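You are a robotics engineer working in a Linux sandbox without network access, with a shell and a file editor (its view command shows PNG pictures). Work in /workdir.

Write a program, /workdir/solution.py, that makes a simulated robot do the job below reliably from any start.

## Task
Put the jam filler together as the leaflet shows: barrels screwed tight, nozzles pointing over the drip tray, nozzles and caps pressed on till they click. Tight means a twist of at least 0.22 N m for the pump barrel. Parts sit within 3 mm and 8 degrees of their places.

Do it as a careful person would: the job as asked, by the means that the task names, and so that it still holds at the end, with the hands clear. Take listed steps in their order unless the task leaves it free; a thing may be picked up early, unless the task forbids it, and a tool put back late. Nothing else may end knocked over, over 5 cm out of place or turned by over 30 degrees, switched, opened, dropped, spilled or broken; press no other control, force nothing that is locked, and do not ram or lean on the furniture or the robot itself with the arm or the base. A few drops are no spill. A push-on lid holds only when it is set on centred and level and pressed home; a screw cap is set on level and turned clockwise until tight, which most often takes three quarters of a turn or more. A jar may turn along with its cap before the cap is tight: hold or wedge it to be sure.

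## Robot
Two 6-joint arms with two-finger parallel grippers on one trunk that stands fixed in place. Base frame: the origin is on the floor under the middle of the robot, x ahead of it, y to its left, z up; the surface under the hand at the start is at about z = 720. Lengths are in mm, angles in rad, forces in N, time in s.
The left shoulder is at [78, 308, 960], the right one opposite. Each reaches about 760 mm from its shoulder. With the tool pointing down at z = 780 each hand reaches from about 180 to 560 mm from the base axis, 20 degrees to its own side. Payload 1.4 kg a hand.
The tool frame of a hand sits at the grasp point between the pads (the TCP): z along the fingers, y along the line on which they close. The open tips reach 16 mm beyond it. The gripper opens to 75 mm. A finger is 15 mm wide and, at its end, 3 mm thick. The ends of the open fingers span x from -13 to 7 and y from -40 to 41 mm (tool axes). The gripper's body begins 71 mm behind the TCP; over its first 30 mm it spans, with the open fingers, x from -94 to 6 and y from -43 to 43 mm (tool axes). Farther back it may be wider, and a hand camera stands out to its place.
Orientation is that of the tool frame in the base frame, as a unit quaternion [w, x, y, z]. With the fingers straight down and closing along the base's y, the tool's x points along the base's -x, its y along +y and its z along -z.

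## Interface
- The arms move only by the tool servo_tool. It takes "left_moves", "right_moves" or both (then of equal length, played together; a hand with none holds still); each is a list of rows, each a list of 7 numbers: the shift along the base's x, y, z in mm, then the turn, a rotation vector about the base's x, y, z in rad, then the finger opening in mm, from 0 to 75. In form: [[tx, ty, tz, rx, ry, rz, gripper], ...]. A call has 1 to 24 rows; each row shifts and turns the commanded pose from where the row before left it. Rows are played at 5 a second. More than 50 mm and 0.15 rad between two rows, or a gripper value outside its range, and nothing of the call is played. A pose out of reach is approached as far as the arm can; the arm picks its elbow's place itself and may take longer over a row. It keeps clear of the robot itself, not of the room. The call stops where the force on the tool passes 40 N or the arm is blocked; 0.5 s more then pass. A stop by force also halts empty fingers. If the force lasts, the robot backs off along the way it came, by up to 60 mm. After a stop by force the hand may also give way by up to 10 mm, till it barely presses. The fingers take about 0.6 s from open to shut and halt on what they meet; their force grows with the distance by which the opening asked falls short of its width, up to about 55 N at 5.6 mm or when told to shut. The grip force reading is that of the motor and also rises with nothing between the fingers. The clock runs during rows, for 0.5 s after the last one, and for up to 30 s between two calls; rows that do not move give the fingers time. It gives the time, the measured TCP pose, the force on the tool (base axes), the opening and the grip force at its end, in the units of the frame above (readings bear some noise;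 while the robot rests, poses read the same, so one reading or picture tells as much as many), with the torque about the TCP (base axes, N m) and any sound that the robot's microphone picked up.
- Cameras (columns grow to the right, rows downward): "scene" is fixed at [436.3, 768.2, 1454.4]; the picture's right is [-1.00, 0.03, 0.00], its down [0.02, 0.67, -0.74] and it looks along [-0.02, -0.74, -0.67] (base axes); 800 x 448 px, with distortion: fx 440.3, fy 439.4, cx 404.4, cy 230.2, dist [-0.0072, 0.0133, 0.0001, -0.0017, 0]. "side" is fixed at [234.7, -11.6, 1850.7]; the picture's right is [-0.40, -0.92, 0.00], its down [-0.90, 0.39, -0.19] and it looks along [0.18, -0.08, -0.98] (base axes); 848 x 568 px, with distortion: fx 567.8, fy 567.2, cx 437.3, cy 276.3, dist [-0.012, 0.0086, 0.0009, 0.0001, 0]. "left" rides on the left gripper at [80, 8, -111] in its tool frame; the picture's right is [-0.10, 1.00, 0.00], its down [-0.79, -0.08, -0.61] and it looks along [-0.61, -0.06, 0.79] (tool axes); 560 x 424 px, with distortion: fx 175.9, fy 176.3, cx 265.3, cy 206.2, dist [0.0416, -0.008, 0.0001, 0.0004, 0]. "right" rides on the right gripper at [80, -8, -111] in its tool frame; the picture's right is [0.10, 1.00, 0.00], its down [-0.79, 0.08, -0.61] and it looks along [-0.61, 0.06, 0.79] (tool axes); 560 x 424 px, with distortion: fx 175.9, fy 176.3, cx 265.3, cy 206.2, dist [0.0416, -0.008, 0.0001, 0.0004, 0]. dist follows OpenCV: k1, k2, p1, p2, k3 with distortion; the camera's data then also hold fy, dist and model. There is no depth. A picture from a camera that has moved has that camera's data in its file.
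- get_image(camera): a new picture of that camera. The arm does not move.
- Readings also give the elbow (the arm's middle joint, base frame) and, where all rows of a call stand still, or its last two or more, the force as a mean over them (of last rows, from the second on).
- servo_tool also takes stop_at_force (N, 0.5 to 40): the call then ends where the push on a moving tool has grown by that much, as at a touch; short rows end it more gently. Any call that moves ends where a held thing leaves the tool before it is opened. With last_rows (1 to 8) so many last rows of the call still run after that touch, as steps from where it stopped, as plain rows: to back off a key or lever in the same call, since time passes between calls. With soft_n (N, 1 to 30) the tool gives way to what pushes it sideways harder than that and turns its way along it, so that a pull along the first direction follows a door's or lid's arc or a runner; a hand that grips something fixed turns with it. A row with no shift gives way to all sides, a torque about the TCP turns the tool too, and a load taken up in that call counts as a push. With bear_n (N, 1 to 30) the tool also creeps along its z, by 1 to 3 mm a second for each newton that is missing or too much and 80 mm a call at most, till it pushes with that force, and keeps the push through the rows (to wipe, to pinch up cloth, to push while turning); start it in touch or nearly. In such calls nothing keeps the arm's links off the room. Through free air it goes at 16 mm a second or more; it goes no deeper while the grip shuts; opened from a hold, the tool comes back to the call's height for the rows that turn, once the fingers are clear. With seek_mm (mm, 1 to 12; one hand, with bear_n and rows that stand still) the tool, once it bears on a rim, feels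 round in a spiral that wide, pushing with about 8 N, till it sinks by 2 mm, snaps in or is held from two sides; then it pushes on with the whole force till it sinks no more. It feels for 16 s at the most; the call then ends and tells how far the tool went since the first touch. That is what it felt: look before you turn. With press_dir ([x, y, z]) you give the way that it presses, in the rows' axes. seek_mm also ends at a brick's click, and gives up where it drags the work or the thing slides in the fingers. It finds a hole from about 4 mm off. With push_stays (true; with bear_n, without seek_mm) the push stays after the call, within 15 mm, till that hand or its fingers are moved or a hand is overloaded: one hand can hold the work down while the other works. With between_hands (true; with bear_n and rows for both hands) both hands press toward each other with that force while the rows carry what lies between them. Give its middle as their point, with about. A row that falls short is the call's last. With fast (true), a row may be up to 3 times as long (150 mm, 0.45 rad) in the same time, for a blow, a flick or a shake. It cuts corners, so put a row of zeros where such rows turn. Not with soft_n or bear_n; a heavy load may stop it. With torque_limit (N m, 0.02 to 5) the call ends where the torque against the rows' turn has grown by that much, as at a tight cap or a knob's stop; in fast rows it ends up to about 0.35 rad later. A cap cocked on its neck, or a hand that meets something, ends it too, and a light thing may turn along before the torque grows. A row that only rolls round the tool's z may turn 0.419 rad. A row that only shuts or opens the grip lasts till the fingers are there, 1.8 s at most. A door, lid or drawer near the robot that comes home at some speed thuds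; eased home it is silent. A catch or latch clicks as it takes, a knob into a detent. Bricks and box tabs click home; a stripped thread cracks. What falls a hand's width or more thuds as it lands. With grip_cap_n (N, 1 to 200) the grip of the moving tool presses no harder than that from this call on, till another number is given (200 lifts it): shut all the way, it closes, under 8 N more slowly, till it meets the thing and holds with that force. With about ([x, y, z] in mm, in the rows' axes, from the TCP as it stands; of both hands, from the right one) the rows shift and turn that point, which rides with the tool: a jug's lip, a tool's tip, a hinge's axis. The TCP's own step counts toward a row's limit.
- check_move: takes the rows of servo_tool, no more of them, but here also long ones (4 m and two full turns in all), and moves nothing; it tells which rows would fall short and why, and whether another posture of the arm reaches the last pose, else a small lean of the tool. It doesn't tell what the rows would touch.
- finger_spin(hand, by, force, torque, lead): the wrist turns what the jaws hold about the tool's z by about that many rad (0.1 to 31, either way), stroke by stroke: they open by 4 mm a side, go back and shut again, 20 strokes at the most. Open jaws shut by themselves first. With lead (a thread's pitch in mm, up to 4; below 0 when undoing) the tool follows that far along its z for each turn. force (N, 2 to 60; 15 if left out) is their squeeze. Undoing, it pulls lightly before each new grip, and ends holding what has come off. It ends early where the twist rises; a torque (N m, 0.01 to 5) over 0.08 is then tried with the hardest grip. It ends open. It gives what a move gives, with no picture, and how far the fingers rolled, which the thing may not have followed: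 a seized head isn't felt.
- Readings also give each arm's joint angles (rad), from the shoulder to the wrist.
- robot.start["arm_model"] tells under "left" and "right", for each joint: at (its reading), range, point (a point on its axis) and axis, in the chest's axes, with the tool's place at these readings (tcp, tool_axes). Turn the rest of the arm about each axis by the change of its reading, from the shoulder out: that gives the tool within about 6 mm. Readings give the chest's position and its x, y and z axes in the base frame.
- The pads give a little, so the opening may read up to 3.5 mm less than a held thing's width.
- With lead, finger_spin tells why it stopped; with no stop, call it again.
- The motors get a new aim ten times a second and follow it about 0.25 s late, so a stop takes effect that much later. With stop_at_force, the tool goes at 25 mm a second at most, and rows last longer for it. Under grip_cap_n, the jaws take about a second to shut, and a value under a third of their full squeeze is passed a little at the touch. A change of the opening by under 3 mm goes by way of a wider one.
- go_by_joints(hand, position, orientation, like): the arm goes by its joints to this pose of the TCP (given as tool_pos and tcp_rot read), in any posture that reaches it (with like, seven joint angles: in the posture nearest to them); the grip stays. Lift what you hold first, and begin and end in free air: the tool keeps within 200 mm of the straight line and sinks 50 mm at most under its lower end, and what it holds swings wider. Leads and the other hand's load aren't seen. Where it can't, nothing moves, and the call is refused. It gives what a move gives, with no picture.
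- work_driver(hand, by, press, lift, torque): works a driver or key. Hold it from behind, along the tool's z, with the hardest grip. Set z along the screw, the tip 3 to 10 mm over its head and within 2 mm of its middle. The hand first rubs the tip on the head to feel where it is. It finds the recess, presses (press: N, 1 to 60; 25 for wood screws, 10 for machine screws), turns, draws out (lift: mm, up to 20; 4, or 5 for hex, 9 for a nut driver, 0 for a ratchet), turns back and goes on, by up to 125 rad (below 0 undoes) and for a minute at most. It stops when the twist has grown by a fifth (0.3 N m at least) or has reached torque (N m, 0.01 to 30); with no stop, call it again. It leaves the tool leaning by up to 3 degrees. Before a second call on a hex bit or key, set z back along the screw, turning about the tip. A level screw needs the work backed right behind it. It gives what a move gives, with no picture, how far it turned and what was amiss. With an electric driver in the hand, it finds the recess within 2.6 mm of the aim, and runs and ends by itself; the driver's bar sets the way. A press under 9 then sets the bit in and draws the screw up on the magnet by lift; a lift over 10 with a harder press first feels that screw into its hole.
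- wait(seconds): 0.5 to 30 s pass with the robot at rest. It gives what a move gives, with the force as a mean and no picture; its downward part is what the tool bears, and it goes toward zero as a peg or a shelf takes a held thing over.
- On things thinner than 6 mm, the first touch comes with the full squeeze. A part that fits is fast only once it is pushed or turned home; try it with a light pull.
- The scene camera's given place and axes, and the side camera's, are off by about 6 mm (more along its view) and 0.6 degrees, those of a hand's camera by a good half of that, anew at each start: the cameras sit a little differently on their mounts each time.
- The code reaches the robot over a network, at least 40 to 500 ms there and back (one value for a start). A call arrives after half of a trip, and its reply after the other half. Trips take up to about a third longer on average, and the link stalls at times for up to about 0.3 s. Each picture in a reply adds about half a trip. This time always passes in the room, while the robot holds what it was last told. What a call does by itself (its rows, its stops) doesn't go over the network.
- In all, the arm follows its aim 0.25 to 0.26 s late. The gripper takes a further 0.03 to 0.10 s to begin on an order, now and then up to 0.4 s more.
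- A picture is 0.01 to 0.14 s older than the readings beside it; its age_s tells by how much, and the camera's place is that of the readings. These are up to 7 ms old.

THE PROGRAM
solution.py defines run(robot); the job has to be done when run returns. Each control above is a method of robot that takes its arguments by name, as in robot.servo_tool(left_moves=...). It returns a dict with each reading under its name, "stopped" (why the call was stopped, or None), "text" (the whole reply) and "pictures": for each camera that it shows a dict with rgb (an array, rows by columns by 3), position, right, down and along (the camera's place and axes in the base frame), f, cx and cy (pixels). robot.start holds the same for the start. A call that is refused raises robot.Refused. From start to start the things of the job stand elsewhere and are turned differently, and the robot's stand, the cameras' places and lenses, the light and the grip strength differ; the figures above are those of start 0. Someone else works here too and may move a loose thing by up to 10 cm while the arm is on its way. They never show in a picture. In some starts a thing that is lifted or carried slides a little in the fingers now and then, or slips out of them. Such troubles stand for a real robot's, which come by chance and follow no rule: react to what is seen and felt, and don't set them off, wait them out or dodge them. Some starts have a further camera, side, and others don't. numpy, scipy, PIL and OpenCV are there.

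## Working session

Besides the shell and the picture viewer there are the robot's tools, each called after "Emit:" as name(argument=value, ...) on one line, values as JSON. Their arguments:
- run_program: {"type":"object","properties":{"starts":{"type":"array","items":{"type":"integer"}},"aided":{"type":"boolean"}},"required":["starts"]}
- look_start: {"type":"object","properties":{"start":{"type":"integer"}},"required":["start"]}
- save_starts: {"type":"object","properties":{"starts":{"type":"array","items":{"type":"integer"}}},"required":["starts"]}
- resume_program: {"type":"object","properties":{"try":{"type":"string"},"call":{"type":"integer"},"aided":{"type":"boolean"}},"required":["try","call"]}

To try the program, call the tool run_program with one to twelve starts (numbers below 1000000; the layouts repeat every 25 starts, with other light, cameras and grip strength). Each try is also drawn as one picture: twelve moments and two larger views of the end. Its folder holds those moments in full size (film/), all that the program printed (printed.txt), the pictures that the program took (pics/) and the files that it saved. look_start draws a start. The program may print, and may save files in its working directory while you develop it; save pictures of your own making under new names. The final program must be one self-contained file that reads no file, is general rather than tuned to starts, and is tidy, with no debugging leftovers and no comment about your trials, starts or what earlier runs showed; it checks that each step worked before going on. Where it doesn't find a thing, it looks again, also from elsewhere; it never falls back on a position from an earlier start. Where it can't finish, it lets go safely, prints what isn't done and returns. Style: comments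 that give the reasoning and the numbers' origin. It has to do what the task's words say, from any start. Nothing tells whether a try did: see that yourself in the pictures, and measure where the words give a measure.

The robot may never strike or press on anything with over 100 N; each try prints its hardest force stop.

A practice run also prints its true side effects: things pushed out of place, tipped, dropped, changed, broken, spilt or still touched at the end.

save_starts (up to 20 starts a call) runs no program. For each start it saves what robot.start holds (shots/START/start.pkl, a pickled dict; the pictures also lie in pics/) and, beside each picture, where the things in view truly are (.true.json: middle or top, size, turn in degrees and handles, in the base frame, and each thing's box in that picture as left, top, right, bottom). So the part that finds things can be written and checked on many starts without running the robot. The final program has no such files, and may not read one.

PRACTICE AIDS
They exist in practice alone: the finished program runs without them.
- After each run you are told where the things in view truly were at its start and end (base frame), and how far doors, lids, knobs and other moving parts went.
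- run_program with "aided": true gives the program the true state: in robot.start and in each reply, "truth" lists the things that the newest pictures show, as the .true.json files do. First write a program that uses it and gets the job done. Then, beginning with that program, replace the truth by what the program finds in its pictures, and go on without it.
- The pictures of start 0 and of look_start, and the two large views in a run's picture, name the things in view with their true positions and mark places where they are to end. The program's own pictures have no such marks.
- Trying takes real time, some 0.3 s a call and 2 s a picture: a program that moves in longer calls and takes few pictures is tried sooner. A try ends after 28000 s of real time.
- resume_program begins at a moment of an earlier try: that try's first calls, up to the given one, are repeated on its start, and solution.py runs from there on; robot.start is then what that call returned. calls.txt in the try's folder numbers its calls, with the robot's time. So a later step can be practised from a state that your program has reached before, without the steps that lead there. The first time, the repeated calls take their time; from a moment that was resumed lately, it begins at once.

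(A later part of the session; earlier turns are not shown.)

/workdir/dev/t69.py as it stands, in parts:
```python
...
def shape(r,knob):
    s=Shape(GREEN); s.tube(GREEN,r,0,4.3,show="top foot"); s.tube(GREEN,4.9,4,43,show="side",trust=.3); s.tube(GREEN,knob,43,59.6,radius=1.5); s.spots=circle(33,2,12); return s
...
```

Emit:
run_program(starts=[2024,2025,2026,2027,2028,2029], aided=false)

```text
start 2024: the program ran to its end; ended at 1442 s after 795 calls; force stops 0; side effects: none; picture: runs/040_start2024/film.png
truly, at the start (base frame, mm): drip tray middle [295.0, -247.0, 729.0], turned -90.0 degrees; pump valve middle [649.0, 190.0, 730.0], turned -173.0 degrees; seal ring middle [501.0, 412.0, 724.0], turned 24.0 degrees; piston middle [371.0, 199.0, 769.0], turned -76.0 degrees; pump valve middle [424.0, 177.0, 730.0], turned 101.0 degrees; seal ring middle [297.0, 221.0, 724.0], turned -156.0 degrees; piston middle [625.0, 97.0, 769.0], turned 81.0 degrees; push bar middle [298.0, 18.0, 732.0], turned -87.0 degrees; jam hopper middle [602.0, -245.0, 787.0], turned -96.0 degrees; follower plate middle [398.0, -252.0, 750.0], turned -85.0 degrees; hopper lid middle [352.0, 403.0, 736.0], turned -21.0 degrees; pump barrel middle [561.0, 270.0, 755.0], turned 41.0 degrees; piston cap middle [474.0, 264.0, 731.0], turned 28.0 degrees; filling nozzle middle [507.0, -179.0, 747.0], turned -96.0 degrees; pump barrel middle [518.0, 196.0, 755.0], turned -93.0 degrees; piston cap middle [268.0, -145.0, 731.0], turned 171.0 degrees
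truly, at the end (base frame, mm): drip tray middle [377.0, 0.0, 740.0], turned -90.0 degrees; pump valve middle [466.0, -60.0, 775.0], turned 127.0 degrees; seal ring middle [465.0, 59.0, 769.0], turned -174.0 degrees; piston middle [466.0, 60.0, 836.0], turned -91.0 degrees; pump valve middle [466.0, 60.0, 775.0], turned 35.0 degrees; seal ring middle [464.0, -61.0, 769.0], turned 173.0 degrees; piston middle [466.0, -60.0, 836.0], turned 59.0 degrees; push bar middle [466.0, 0.0, 874.0], turned -90.0 degrees; jam hopper middle [539.0, 0.0, 824.0], turned -85.0 degrees; follower plate middle [538.0, 1.0, 841.0], turned -62.0 degrees; hopper lid middle [538.0, 0.0, 891.0], turned -73.0 degrees; pump barrel middle [465.0, -60.0, 808.0], turned -15.0 degrees; piston cap middle [466.0, 60.0, 881.0], turned 15.0 degrees; filling nozzle middle [398.0, -22.0, 784.0], turned -89.0 degrees; pump barrel middle [465.0, 60.0, 808.0], turned -141.0 degrees; piston cap middle [466.0, -60.0, 881.0], turned 118.0 degrees
ring: the ring slipped out of the fingers
hopper: the hopper slipped out of the fingers

start 2025: the program ran to its end; ended at 1399 s after 760 calls; force stops 0; side effects: none; picture: runs/040_start2025/film.png
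truly, at the start (base frame, mm): drip tray middle [428.0, -446.0, 729.0], turned 161.0 degrees; pump valve middle [651.0, 127.0, 730.0], turned 143.0 degrees; seal ring middle [562.0, 221.0, 724.0], turned 20.0 degrees; piston middle [477.0, 92.0, 769.0], turned -19.0 degrees; pump valve middle [653.0, 61.0, 730.0], turned 76.0 degrees; seal ring middle [642.0, 222.0, 724.0], turned -45.0 degrees; piston middle [580.0, 140.0, 769.0], turned 22.0 degrees; push bar middle [349.0, -51.0, 732.0], turned -97.0 degrees; jam hopper middle [643.0, -284.0, 787.0], turned -77.0 degrees; follower plate middle [419.0, -278.0, 750.0], turned 171.0 degrees; hopper lid middle [578.0, 357.0, 736.0], turned -137.0 degrees; pump barrel middle [674.0, -129.0, 755.0], turned -10.0 degrees; piston cap middle [410.0, 259.0, 731.0], turned -8.0 degrees; filling nozzle middle [531.0, -253.0, 747.0], turned -77.0 degrees; pump barrel middle [347.0, 246.0, 755.0], turned -29.0 degrees; piston cap middle [340.0, -274.0, 731.0], turned 107.0 degrees
truly, at the end (base frame, mm): drip tray middle [427.0, -52.0, 740.0], turned -90.0 degrees; pump valve middle [516.0, 9.0, 775.0], turned 122.0 degrees; seal ring middle [515.0, 10.0, 769.0], turned -10.0 degrees; piston middle [515.0, 9.0, 836.0], turned -20.0 degrees; pump valve middle [515.0, -110.0, 775.0], turned 60.0 degrees; seal ring middle [515.0, -111.0, 769.0], turned -84.0 degrees; piston middle [516.0, -110.0, 836.0], turned -1.0 degrees; push bar middle [516.0, -51.0, 874.0], turned -90.0 degrees; jam hopper middle [588.0, -49.0, 824.0], turned -57.0 degrees; follower plate middle [586.0, -49.0, 841.0], turned -167.0 degrees; hopper lid middle [588.0, -49.0, 891.0], turned 177.0 degrees; pump barrel middle [515.0, -110.0, 808.0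], turned -60.0 degrees; piston cap middle [515.0, 9.0, 881.0], turned -19.0 degrees; filling nozzle middle [448.0, -72.0, 784.0], turned -90.0 degrees; pump barrel middle [515.0, 10.0, 808.0], turned -60.0 degrees; piston cap middle [516.0, -110.0, 881.0], turned 121.0 degrees
bar: the cap isn't where it was

start 2026: the program ran to its end; ended at 1098 s after 813 calls; force stops 0; side effects: none; picture: runs/040_start2026/film.png
truly, at the start (base frame, mm): drip tray middle [369.0, -256.0, 729.0], turned -89.0 degrees; pump valve middle [589.0, 124.0, 730.0], turned 113.0 degrees; seal ring middle [600.0, 286.0, 724.0], turned 9.0 degrees; piston middle [529.0, 280.0, 769.0], turned -9.0 degrees; pump valve middle [338.0, 189.0, 730.0], turned 88.0 degrees; seal ring middle [463.0, 145.0, 724.0], turned 75.0 degrees; piston middle [669.0, 217.0, 769.0], turned -102.0 degrees; push bar middle [334.0, -38.0, 732.0], turned -83.0 degrees; jam hopper middle [650.0, -264.0, 787.0], turned -94.0 degrees; follower plate middle [455.0, -304.0, 750.0], turned -93.0 degrees; hopper lid middle [507.0, 412.0, 736.0], turned 106.0 degrees; pump barrel middle [440.0, 221.0, 755.0], turned -25.0 degrees; piston cap middle [534.0, 164.0, 731.0], turned 0.0 degrees; filling nozzle middle [552.0, -202.0, 747.0], turned -94.0 degrees; pump barrel middle [666.0, 122.0, 755.0], turned 154.0 degrees; piston cap middle [346.0, 103.0, 731.0], turned 73.0 degrees
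truly, at the end (base frame, mm): drip tray middle [425.0, -49.0, 740.0], turned -90.0 degrees; pump valve middle [515.0, -109.0, 775.0], turned 84.0 degrees; seal ring middle [515.0, 10.0, 769.0], turned -5.0 degrees; piston middle [515.0, 11.0, 836.0], turned -31.0 degrees; seal ring middle [516.0, -110.0, 769.0], turned 68.0 degrees; piston middle [515.0, -111.0, 836.0], turned -132.0 degrees; push bar middle [514.0, -50.0, 874.0], turned -90.0 degrees; jam hopper middle [588.0, -49.0, 824.0], turned -62.0 degrees; follower plate middle [586.0, -51.0, 841.0], turned -64.0 degrees; hopper lid middle [587.0, -50.0, 891.0], turned 62.0 degrees; pump barrel middle [515.0, 10.0, 808.0], turned -61.0 degrees; piston cap middle [515.0, -111.0, 881.0], turned -31.0 degrees; filling nozzle middle [448.0, -72.0, 784.0], turned -90.0 degrees; pump barrel middle [515.0, -110.0, 808.0], turned 117.0 degrees; piston cap middle [515.0, 11.0, 881.0], turned 74.0 degrees; filling nozzle middle [448.0, -28.0, 784.0], turned -89.0 degrees
valve: the barrel isn't where it was
follower: the follower slipped out of the fingers

start 2027: the program ran to its end; ended at 1340 s after 892 calls; force stops 0; side effects: none; picture: runs/040_start2027/film.png
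truly, at the start (base frame, mm): drip tray middle [361.0, -215.0, 729.0], turned -90.0 degrees; pump valve middle [634.0, 246.0, 730.0], turned 67.0 degrees; seal ring middle [328.0, 100.0, 724.0], turned -172.0 degrees; piston middle [616.0, 294.0, 769.0], turned -93.0 degrees; pump valve middle [310.0, -8.0, 730.0], turned -178.0 degrees; seal ring middle [489.0, 323.0, 724.0], turned 113.0 degrees; piston middle [644.0, 148.0, 769.0], turned 90.0 degrees; push bar middle [351.0, -17.0, 732.0], turned -89.0 degrees; jam hopper middle [645.0, -249.0, 787.0], turned -101.0 degrees; follower plate middle [446.0, -203.0, 750.0], turned -95.0 degrees; hopper lid middle [353.0, 411.0, 736.0], turned -92.0 degrees; pump barrel middle [359.0, 230.0, 755.0], turned 88.0 degrees; piston cap middle [554.0, 191.0, 731.0], turned 10.0 degrees; filling nozzle middle [555.0, -175.0, 747.0], turned -101.0 degrees; pump barrel middle [447.0, 207.0, 755.0], turned -84.0 degrees; piston cap middle [296.0, -163.0, 731.0], turned -168.0 degrees
truly, at the end (base frame, mm): drip tray middle [425.0, 0.0, 740.0], turned -90.0 degrees; pump valve middle [514.0, -60.0, 775.0], turned -7.0 degrees; seal ring middle [514.0, 60.0, 769.0], turned -165.0 degrees; piston middle [515.0, 60.0, 836.0], turned -114.0 degrees; pump valve middle [514.0, 60.0, 775.0], turned -156.0 degrees; seal ring middle [515.0, -61.0, 769.0], turned 75.0 degrees; piston middle [516.0, -60.0, 836.0], turned 72.0 degrees; push bar middle [515.0, 0.0, 874.0], turned -90.0 degrees; jam hopper middle [588.0, 0.0, 824.0], turned -69.0 degrees; follower plate middle [587.0, 0.0, 841.0], turned -79.0 degrees; hopper lid middle [587.0, 0.0, 891.0], turned -144.0 degrees; pump barrel middle [515.0, -60.0, 808.0], turned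 59.0 degrees; piston cap middle [515.0, 60.0, 881.0], turned -4.0 degrees; filling nozzle middle [448.0, -22.0, 784.0], turned -90.0 degrees; pump barrel middle [515.0, 60.0, 808.0], turned -105.0 degrees; piston cap middle [516.0, -60.0, 881.0], turned 177.0 degrees
bar: the bar doesn't sit in its place
cap: the hopper isn't where it was

start 2028: the program ran to its end; ended at 1069 s after 789 calls; force stops 0; side effects: none; picture: runs/040_start2028/film.png
truly, at the start (base frame, mm): drip tray middle [375.0, -329.0, 729.0], turned -62.0 degrees; pump valve middle [594.0, 147.0, 730.0], turned 5.0 degrees; seal ring middle [635.0, 290.0, 724.0], turned 45.0 degrees; piston middle [673.0, -19.0, 769.0], turned 138.0 degrees; pump valve middle [559.0, 318.0, 730.0], turned 148.0 degrees; seal ring middle [493.0, 163.0, 724.0], turned 92.0 degrees; piston middle [374.0, 313.0, 769.0], turned 150.0 degrees; push bar middle [345.0, 7.0, 732.0], turned -84.0 degrees; jam hopper middle [617.0, -246.0, 787.0], turned -99.0 degrees; follower plate middle [417.0, -201.0, 750.0], turned -5.0 degrees; hopper lid middle [489.0, 433.0, 736.0], turned -47.0 degrees; pump barrel middle [382.0, 213.0, 755.0], turned 78.0 degrees; piston cap middle [378.0, 136.0, 731.0], turned -41.0 degrees; filling nozzle middle [525.0, -176.0, 747.0], turned -99.0 degrees; pump barrel middle [499.0, 261.0, 755.0], turned -12.0 degrees; piston cap middle [338.0, -112.0, 731.0], turned 102.0 degrees
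truly, at the end (base frame, mm): drip tray middle [427.0, 1.0, 740.0], turned -89.0 degrees; pump valve middle [515.0, -61.0, 775.0], turned -18.0 degrees; seal ring middle [515.0, -61.0, 769.0], turned 14.0 degrees; piston middle [515.0, -61.0, 836.0], turned 122.0 degrees; pump valve middle [514.0, 60.0, 775.0], turned 117.0 degrees; seal ring middle [516.0, 60.0, 769.0], turned 62.0 degrees; piston middle [516.0, 60.0, 836.0], turned 136.0 degrees; push bar middle [516.0, 0.0, 874.0], turned -90.0 degrees; jam hopper middle [588.0, 0.0, 824.0], turned -89.0 degrees; follower plate middle [590.0, 0.0, 841.0], turned 10.0 degrees; hopper lid middle [587.0, 1.0, 891.0], turned -91.0 degrees; pump barrel middle [515.0, -60.0, 808.0], turned 41.0 degrees; piston cap middle [515.0, -61.0, 881.0], turned -79.0 degrees; filling nozzle middle [448.0, -22.0, 784.0], turned -90.0 degrees; pump barrel middle [515.0, 60.0, 808.0], turned -42.0 degrees; piston cap middle [516.0, 60.0, 881.0], turned 140.0 degrees
ring: the hopper isn't where it was

start 2029: the program ran to its end; ended at 1175 s after 777 calls; force stops 0; side effects: none; picture: runs/040_start2029/film.png
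truly, at the start (base frame, mm): drip tray middle [346.0, -260.0, 729.0], turned -91.0 degrees; pump valve middle [317.0, 147.0, 730.0], turned -71.0 degrees; seal ring middle [404.0, 121.0, 724.0], turned 152.0 degrees; piston middle [672.0, 149.0, 769.0], turned 165.0 degrees; pump valve middle [587.0, 248.0, 730.0], turned 21.0 degrees; seal ring middle [583.0, 318.0, 724.0], turned -19.0 degrees; piston middle [672.0, 76.0, 769.0], turned -95.0 degrees; push bar middle [351.0, -44.0, 732.0], turned -84.0 degrees; jam hopper middle [650.0, -279.0, 787.0], turned -95.0 degrees; follower plate middle [451.0, -226.0, 750.0], turned -79.0 degrees; hopper lid middle [439.0, 315.0, 736.0], turned -88.0 degrees; pump barrel middle [566.0, 170.0, 755.0], turned -34.0 degrees; piston cap middle [312.0, 92.0, 731.0], turned 158.0 degrees; filling nozzle middle [553.0, -215.0, 747.0], turned -95.0 degrees; pump barrel middle [486.0, 203.0, 755.0], turned -160.0 degrees; piston cap middle [450.0, -318.0, 731.0], turned -110.0 degrees
truly, at the end (base frame, mm): drip tray middle [427.0, -49.0, 740.0], turned -90.0 degrees; pump valve middle [515.0, -111.0, 775.0], turned -118.0 degrees; seal ring middle [514.0, 10.0, 769.0], turned 138.0 degrees; piston middle [516.0, 10.0, 836.0], turned 151.0 degrees; pump valve middle [514.0, 10.0, 775.0], turned -2.0 degrees; seal ring middle [514.0, -109.0, 769.0], turned -57.0 degrees; piston middle [515.0, -110.0, 836.0], turned -124.0 degrees; push bar middle [516.0, -50.0, 874.0], turned -90.0 degrees; jam hopper middle [588.0, -50.0, 824.0], turned -74.0 degrees; follower plate middle [590.0, -49.0, 841.0], turned -65.0 degrees; hopper lid middle [587.0, -49.0, 891.0], turned -123.0 degrees; pump barrel middle [515.0, 10.0,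 808.0], turned -62.0 degrees; piston cap middle [516.0, 10.0, 881.0], turned 160.0 degrees; filling nozzle middle [448.0, -72.0, 784.0], turned -90.0 degrees; pump barrel middle [515.0, -110.0, 808.0], turned 133.0 degrees; piston cap middle [515.0, -110.0, 881.0], turned -87.0 degrees
```

Emit:
run_program(starts=[2030,2031,2032,2033,2034,2047], aided=false)

```text
start 2030: the program ran to its end; ended at 991 s after 496 calls; force stops 0; side effects: none; picture: runs/041_start2030/film.png
truly, at the start (base frame, mm): drip tray middle [309.0, -275.0, 729.0], turned -79.0 degrees; pump valve middle [311.0, -163.0, 730.0], turned -72.0 degrees; seal ring middle [404.0, 243.0, 724.0], turned -91.0 degrees; piston middle [492.0, 274.0, 769.0], turned -87.0 degrees; pump valve middle [365.0, 192.0, 730.0], turned 5.0 degrees; seal ring middle [306.0, 226.0, 724.0], turned -159.0 degrees; piston middle [544.0, 217.0, 769.0], turned 48.0 degrees; push bar middle [304.0, -52.0, 732.0], turned -88.0 degrees; jam hopper middle [580.0, -270.0, 787.0], turned -90.0 degrees; follower plate middle [407.0, -270.0, 750.0], turned -90.0 degrees; hopper lid middle [377.0, 369.0, 736.0], turned 81.0 degrees; pump barrel middle [680.0, 242.0, 755.0], turned 180.0 degrees; piston cap middle [429.0, 148.0, 731.0], turned -133.0 degrees; filling nozzle middle [478.0, -215.0, 747.0], turned -90.0 degrees; pump barrel middle [530.0, 128.0, 755.0], turned -8.0 degrees; piston cap middle [377.0, 122.0, 731.0], turned 131.0 degrees
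truly, at the end (base frame, mm): drip tray middle [376.0, -49.0, 740.0], turned -90.0 degrees; pump valve middle [464.0, 10.0, 775.0], turned -64.0 degrees; seal ring middle [466.0, 10.0, 769.0], turned -129.0 degrees; piston middle [492.0, 274.0, 769.0], turned -87.0 degrees; pump valve middle [466.0, -109.0, 775.0], turned -27.0 degrees; seal ring middle [465.0, -111.0, 769.0], turned 171.0 degrees; piston middle [544.0, 217.0, 769.0], turned 48.0 degrees; push bar middle [304.0, -52.0, 732.0], turned -88.0 degrees; jam hopper middle [580.0, -270.0, 787.0], turned -90.0 degrees; follower plate middle [407.0, -270.0, 750.0], turned -90.0 degrees; hopper lid middle [377.0, 369.0, 736.0], turned 81.0 degrees; pump barrel middle [766.0, 218.0, 755.0], turned 179.0 degrees; piston cap middle [429.0, 148.0, 731.0], turned -133.0 degrees; filling nozzle middle [398.0, -72.0, 784.0], turned -90.0 degrees; pump barrel middle [465.0, 10.0, 808.0], turned -51.0 degrees; piston cap middle [377.0, 122.0, 731.0], turned 131.0 degrees
barrel: the barrel isn't where it was
barrel: there is no way to get the barrel to its place
barrel: there is no way to get the barrel to its place
barrel: there is no way to get the barrel to its place
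barrel: there is no way to get the barrel to its place
barrel: there is no way to get the barrel to its place
barrel: there is no way to get the barrel to its place
barrel: there is no way to get the barrel to its place
barrel: there is no way to get the barrel to its place
barrel: there is no way to get the barrel to its place
barrel: there is no way to get the barrel to its place
barrel: there is no way to get the barrel to its place
Not done: barrel, piston, piston, bar, cap, cap, hopper, follower, lid

start 2031: the program ran to its end; ended at 952 s after 725 calls; force stops 0; side effects: none; picture: runs/041_start2031/film.png
truly, at the start (base frame, mm): drip tray middle [404.0, -215.0, 729.0], turned 4.0 degrees; pump valve middle [404.0, 459.0, 730.0], turned -161.0 degrees; seal ring middle [572.0, 298.0, 724.0], turned -75.0 degrees; piston middle [497.0, 334.0, 769.0], turned 11.0 degrees; pump valve middle [260.0, 90.0, 730.0], turned -163.0 degrees; seal ring middle [332.0, 468.0, 724.0], turned 28.0 degrees; piston middle [617.0, 150.0, 769.0], turned -156.0 degrees; push bar middle [302.0, 150.0, 732.0], turned -90.0 degrees; jam hopper middle [580.0, -70.0, 787.0], turned -90.0 degrees; follower plate middle [362.0, -63.0, 750.0], turned -95.0 degrees; hopper lid middle [513.0, 439.0, 736.0], turned -144.0 degrees; pump barrel middle [398.0, 308.0, 755.0], turned -76.0 degrees; piston cap middle [303.0, 31.0, 731.0], turned 60.0 degrees; filling nozzle middle [478.0, -15.0, 747.0], turned -90.0 degrees; pump barrel middle [286.0, 272.0, 755.0], turned -97.0 degrees; piston cap middle [377.0, -144.0, 731.0], turned -74.0 degrees
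truly, at the end (base frame, mm): drip tray middle [377.0, 151.0, 740.0], turned 90.0 degrees; pump valve middle [465.0, 210.0, 775.0], turned 161.0 degrees; seal ring middle [465.0, 90.0, 769.0], turned -135.0 degrees; piston middle [465.0, 210.0, 836.0], turned 10.0 degrees; pump valve middle [465.0, 89.0, 775.0], turned -132.0 degrees; seal ring middle [465.0, 209.0, 769.0], turned 13.0 degrees; piston middle [465.0, 90.0, 836.0], turned -125.0 degrees; push bar middle [466.0, 149.0, 874.0], turned 90.0 degrees; jam hopper middle [538.0, 150.0, 824.0], turned -74.0 degrees; follower plate middle [539.0, 150.0, 841.0], turned -66.0 degrees; hopper lid middle [537.0, 150.0, 891.0], turned 179.0 degrees; pump barrel middle [465.0, 210.0, 808.0], turned -112.0 degrees; piston cap middle [465.0, 210.0, 881.0], turned 98.0 degrees; filling nozzle middle [398.0, 172.0, 784.0], turned -90.0 degrees; pump barrel middle [465.0, 90.0, 808.0], turned -99.0 degrees; piston cap middle [465.0, 90.0, 881.0], turned -29.0 degrees

start 2032: the program ran to its end; ended at 1230 s after 881 calls; force stops 0; side effects: none; picture: runs/041_start2032/film.png
truly, at the start (base frame, mm): drip tray middle [295.0, -252.0, 729.0], turned 106.0 degrees; pump valve middle [310.0, 252.0, 730.0], turned -169.0 degrees; seal ring middle [378.0, 135.0, 724.0], turned -101.0 degrees; piston middle [360.0, 227.0, 769.0], turned 178.0 degrees; pump valve middle [304.0, 173.0, 730.0], turned -95.0 degrees; seal ring middle [284.0, 79.0, 724.0], turned -152.0 degrees; piston middle [608.0, 310.0, 769.0], turned 174.0 degrees; push bar middle [305.0, -94.0, 732.0], turned -87.0 degrees; jam hopper middle [598.0, -257.0, 787.0], turned -91.0 degrees; follower plate middle [398.0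, -223.0, 750.0], turned -91.0 degrees; hopper lid middle [505.0, 429.0, 736.0], turned 5.0 degrees; pump barrel middle [634.0, 87.0, 755.0], turned 151.0 degrees; piston cap middle [496.0, 246.0, 731.0], turned -74.0 degrees; filling nozzle middle [497.0, -200.0, 747.0], turned -91.0 degrees; pump barrel middle [557.0, 153.0, 755.0], turned 82.0 degrees; piston cap middle [377.0, -362.0, 731.0], turned -15.0 degrees
truly, at the end (base frame, mm): drip tray middle [375.0, -48.0, 740.0], turned 90.0 degrees; pump valve middle [465.0, -109.0, 775.0], turned -176.0 degrees; seal ring middle [465.0, -109.0, 769.0], turned -135.0 degrees; piston middle [466.0, 10.0, 836.0], turned 171.0 degrees; pump valve middle [465.0, 10.0, 775.0], turned -102.0 degrees; seal ring middle [465.0, 11.0, 769.0], turned -145.0 degrees; piston middle [465.0, -109.0, 836.0], turned 128.0 degrees; push bar middle [465.0, -49.0, 874.0], turned -90.0 degrees; jam hopper middle [538.0, -50.0, 824.0], turned -76.0 degrees; follower plate middle [539.0, -49.0, 841.0], turned -76.0 degrees; hopper lid middle [538.0, -49.0, 891.0], turned -48.0 degrees; pump barrel middle [465.0, -110.0, 808.0], turned 115.0 degrees; piston cap middle [466.0, 10.0, 881.0], turned -112.0 degrees; filling nozzle middle [398.0, -72.0, 784.0], turned -90.0 degrees; pump barrel middle [465.0, 10.0, 808.0], turned 58.0 degrees; piston cap middle [465.0, -109.0, 881.0], turned 22.0 degrees
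ring: the ring isn't where it was

start 2033: the program ran to its end; ended at 1160 s after 818 calls; force stops 0; side effects: none; picture: runs/041_start2033/film.png
truly, at the start (base frame, mm): drip tray middle [396.0, -177.0, 729.0], turned -163.0 degrees; pump valve middle [390.0, 270.0, 730.0], turned 71.0 degrees; seal ring middle [370.0, 362.0, 724.0], turned 170.0 degrees; piston middle [560.0, 511.0, 769.0], turned -84.0 degrees; pump valve middle [343.0, 236.0, 730.0], turned -95.0 degrees; seal ring middle [498.0, 292.0, 724.0], turned -103.0 degrees; piston middle [740.0, 322.0, 769.0], turned 51.0 degrees; push bar middle [347.0, -13.0, 732.0], turned -77.0 degrees; jam hopper middle [630.0, -170.0, 787.0], turned -90.0 degrees; follower plate middle [418.0, -312.0, 750.0], turned 39.0 degrees; hopper lid middle [468.0, 392.0, 736.0], turned -101.0 degrees; pump barrel middle [496.0, 216.0, 755.0], turned -102.0 degrees; piston cap middle [607.0, 354.0, 731.0], turned 14.0 degrees; filling nozzle middle [528.0, -115.0, 747.0], turned -90.0 degrees; pump barrel middle [609.0, 284.0, 755.0], turned -2.0 degrees; piston cap middle [412.0, -90.0, 731.0], turned 143.0 degrees
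truly, at the end (base frame, mm): drip tray middle [425.0, 50.0, 740.0], turned -90.0 degrees; pump valve middle [515.0, -9.0, 775.0], turned 41.0 degrees; seal ring middle [516.0, 109.0, 769.0], turned 102.0 degrees; piston middle [515.0, 110.0, 836.0], turned -106.0 degrees; pump valve middle [515.0, 110.0, 775.0], turned -102.0 degrees; seal ring middle [515.0, -10.0, 769.0], turned 166.0 degrees; piston middle [516.0, -10.0, 836.0], turned 29.0 degrees; push bar middle [516.0, 49.0, 874.0], turned -90.0 degrees; jam hopper middle [588.0, 51.0, 824.0], turned -71.0 degrees; follower plate middle [586.0, 50.0, 841.0], turned 78.0 degrees; hopper lid middle [589.0, 50.0, 891.0], turned -137.0 degrees; pump barrel middle [515.0, 110.0, 808.0], turned -150.0 degrees; piston cap middle [516.0, -10.0, 881.0], turned -25.0 degrees; filling nozzle middle [448.0, 28.0, 784.0], turned -90.0 degrees; pump barrel middle [515.0, -10.0, 808.0], turned -46.0 degrees; piston cap middle [515.0, 110.0, 881.0], turned -179.0 degrees
cap: the cap slipped out of the fingers

start 2034: the program ran to its end; ended at 1161 s after 798 calls; force stops 0; side effects: none; picture: runs/041_start2034/film.png
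truly, at the start (base frame, mm): drip tray middle [380.0, -310.0, 729.0], turned -30.0 degrees; pump valve middle [293.0, 374.0, 730.0], turned -30.0 degrees; seal ring middle [369.0, 374.0, 724.0], turned -29.0 degrees; piston middle [642.0, 126.0, 769.0], turned -123.0 degrees; pump valve middle [258.0, -12.0, 730.0], turned 130.0 degrees; seal ring middle [425.0, 244.0, 724.0], turned 46.0 degrees; piston middle [283.0, 439.0, 769.0], turned -37.0 degrees; push bar middle [305.0, 13.0, 732.0], turned -88.0 degrees; jam hopper middle [604.0, -178.0, 787.0], turned -87.0 degrees; follower plate middle [386.0, -127.0, 750.0], turned -105.0 degrees; hopper lid middle [501.0, 480.0, 736.0], turned -77.0 degrees; pump barrel middle [331.0, 240.0, 755.0], turned 2.0 degrees; piston cap middle [287.0, 147.0, 731.0], turned 22.0 degrees; filling nozzle middle [500.0, -127.0, 747.0], turned -87.0 degrees; pump barrel middle [522.0, 332.0, 755.0], turned -131.0 degrees; piston cap middle [296.0, -172.0, 731.0], turned -135.0 degrees
truly, at the end (base frame, mm): drip tray middle [375.0, 49.0, 740.0], turned 91.0 degrees; pump valve middle [465.0, -11.0, 775.0], turned -23.0 degrees; seal ring middle [465.0, 110.0, 769.0], turned -66.0 degrees; piston middle [465.0, -11.0, 836.0], turned -138.0 degrees; pump valve middle [464.0, 111.0, 775.0], turned 168.0 degrees; seal ring middle [465.0, -10.0, 769.0], turned 15.0 degrees; piston middle [464.0, 110.0, 836.0], turned -148.0 degrees; push bar middle [464.0, 50.0, 874.0], turned -90.0 degrees; jam hopper middle [537.0, 50.0, 824.0], turned -69.0 degrees; follower plate middle [536.0, 50.0, 841.0], turned -83.0 degrees; hopper lid middle [537.0, 49.0, 891.0], turned -130.0 degrees; pump barrel middle [465.0, -10.0, 808.0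], turned -38.0 degrees; piston cap middle [464.0, 110.0, 881.0], turned 29.0 degrees; filling nozzle middle [398.0, 28.0, 784.0], turned -90.0 degrees; pump barrel middle [465.0, 110.0, 808.0], turned 149.0 degrees; piston cap middle [465.0, -11.0, 881.0], turned -143.0 degrees
hopper: the hopper doesn't sit in its place

start 2047: the program ran to its end; ended at 1094 s after 767 calls; force stops 0; side effects: none; picture: runs/041_start2047/film.png
truly, at the start (base frame, mm): drip tray middle [407.0, -192.0, 729.0], turned -101.0 degrees; pump valve middle [515.0, 332.0, 730.0], turned -92.0 degrees; seal ring middle [451.0, 359.0, 724.0], turned -74.0 degrees; piston middle [732.0, 210.0, 769.0], turned -175.0 degrees; pump valve middle [451.0, 432.0, 730.0], turned -35.0 degrees; seal ring middle [370.0, 258.0, 724.0], turned -127.0 degrees; piston middle [564.0, 256.0, 769.0], turned -67.0 degrees; push bar middle [376.0, 70.0, 732.0], turned 96.0 degrees; jam hopper middle [679.0, -160.0, 787.0], turned -95.0 degrees; follower plate middle [511.0, -313.0, 750.0], turned 74.0 degrees; hopper lid middle [612.0, 421.0, 736.0], turned 22.0 degrees; pump barrel middle [648.0, 262.0, 755.0], turned -55.0 degrees; piston cap middle [440.0, 246.0, 731.0], turned -81.0 degrees; filling nozzle middle [583.0, -97.0, 747.0], turned -95.0 degrees; pump barrel middle [745.0, 378.0, 755.0], turned -131.0 degrees; piston cap middle [385.0, -80.0, 731.0], turned -2.0 degrees
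truly, at the end (base frame, mm): drip tray middle [476.0, 50.0, 740.0], turned -90.0 degrees; pump valve middle [565.0, -10.0, 775.0], turned -130.0 degrees; seal ring middle [565.0, -11.0, 769.0], turned -111.0 degrees; piston middle [565.0, -10.0, 836.0], turned 155.0 degrees; pump valve middle [564.0, 110.0, 775.0], turned -79.0 degrees; seal ring middle [566.0, 109.0, 769.0], turned -142.0 degrees; piston middle [565.0, 111.0, 836.0], turned -67.0 degrees; push bar middle [566.0, 50.0, 874.0], turned 90.0 degrees; jam hopper middle [638.0, 50.0, 824.0], turned -76.0 degrees; follower plate middle [635.0, 50.0, 841.0], turned 104.0 degrees; hopper lid middle [636.0, 50.0, 891.0], turned -15.0 degrees; pump barrel middle [565.0, 110.0, 808.0], turned -84.0 degrees; piston cap middle [565.0, 111.0, 881.0], turned -89.0 degrees; filling nozzle middle [498.0, 28.0, 784.0], turned -90.0 degrees; pump barrel middle [565.0, -10.0, 808.0], turned -176.0 degrees; piston cap middle [565.0, -10.0, 881.0], turned -9.0 degrees
```

```bash
cd /workdir; cmp solution.py built040.py && echo same
```

```text
same
```

```bash
cd /workdir; cmp solution.py built040.py && echo "solution.py is the tested file"; cmp solution.py runs/041_start2047/solution.py && echo "same as last run"; grep -n "open(\|#DEV\|pickle\|truth" solution.py; grep -h "slipped" runs/04[01]_*/printed.txt; grep -c "met something" runs/04[01]_*/printed.txt; python - <<'E'
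import cv2,glob,numpy as np
ims=[]
for d in sorted(glob.glob('/workdir/runs/04[01]_start*')):
    fs=sorted(glob.glob(d+'/pics/*_left.png')+glob.glob(d+'/pics/*_right.png'),key=lambda f:int(f.split('/')[-1].split('_')[0]))
    f=sorted(glob.glob(d+'/film/*.png'))[-1]
    im=cv2.imread(f); im=np.clip(im*(115/im.mean()),0,255).astype(np.uint8); h,w=im.shape[:2]
    im=cv2.resize(im[int(.12*h):int(.82*h),int(.3*w):int(.75*w)],(470,400),interpolation=cv2.INTER_CUBIC); cv2.putText(im,d[-4:],(4,20),0,.7,(0,255,255),2); ims.append(im)
cv2.imwrite('/tmp/ends.png',np.vstack([np.hstack(ims[i:i+4]) for i in range(0,12,4)]))
E
```

```text
solution.py is the tested file
same as last run
ring: the ring slipped out of the fingers
hopper: the hopper slipped out of the fingers
follower: the follower slipped out of the fingers
cap: the cap slipped out of the fingers
runs/040_start2024/printed.txt:0
runs/040_start2025/printed.txt:0
runs/040_start2026/printed.txt:0
runs/040_start2027/printed.txt:0
runs/040_start2028/printed.txt:0
runs/040_start2029/printed.txt:0
runs/041_start2030/printed.txt:0
runs/041_start2031/printed.txt:0
runs/041_start2032/printed.txt:0
runs/041_start2033/printed.txt:0
runs/041_start2034/printed.txt:0
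runs/041_start2047/printed.txt:0
```

View /tmp/ends.png

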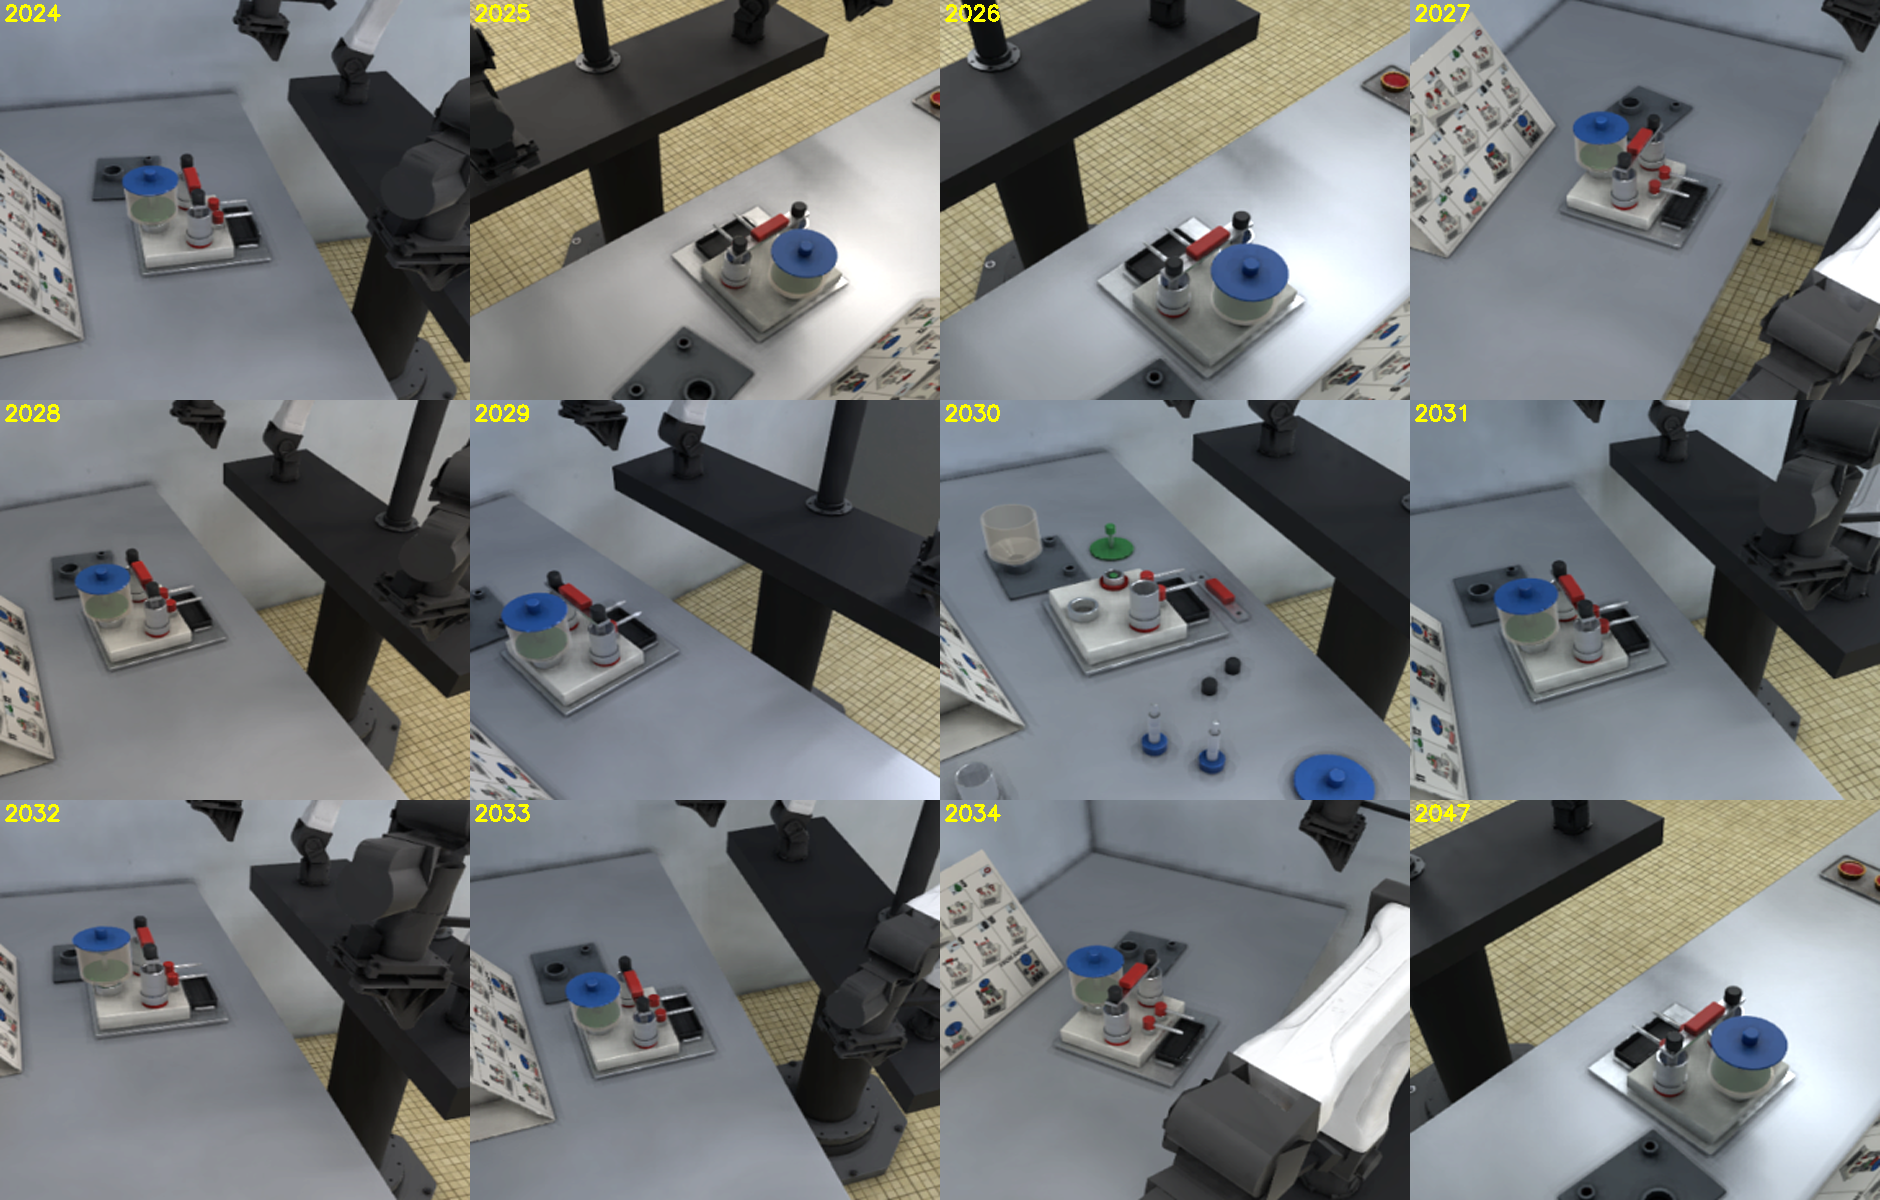

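View /workdir/runs/041_start2030/film.png

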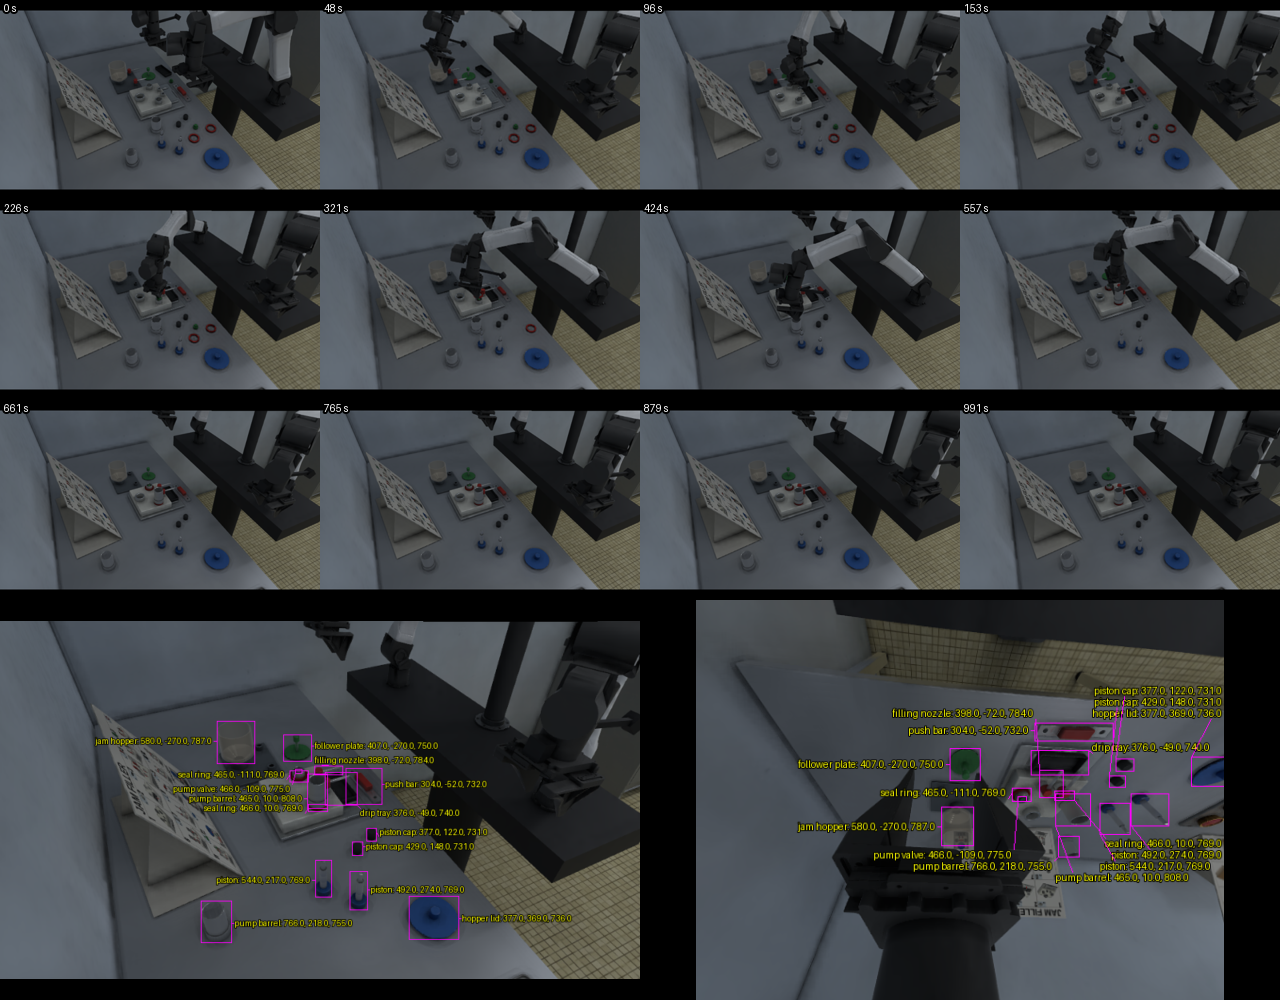

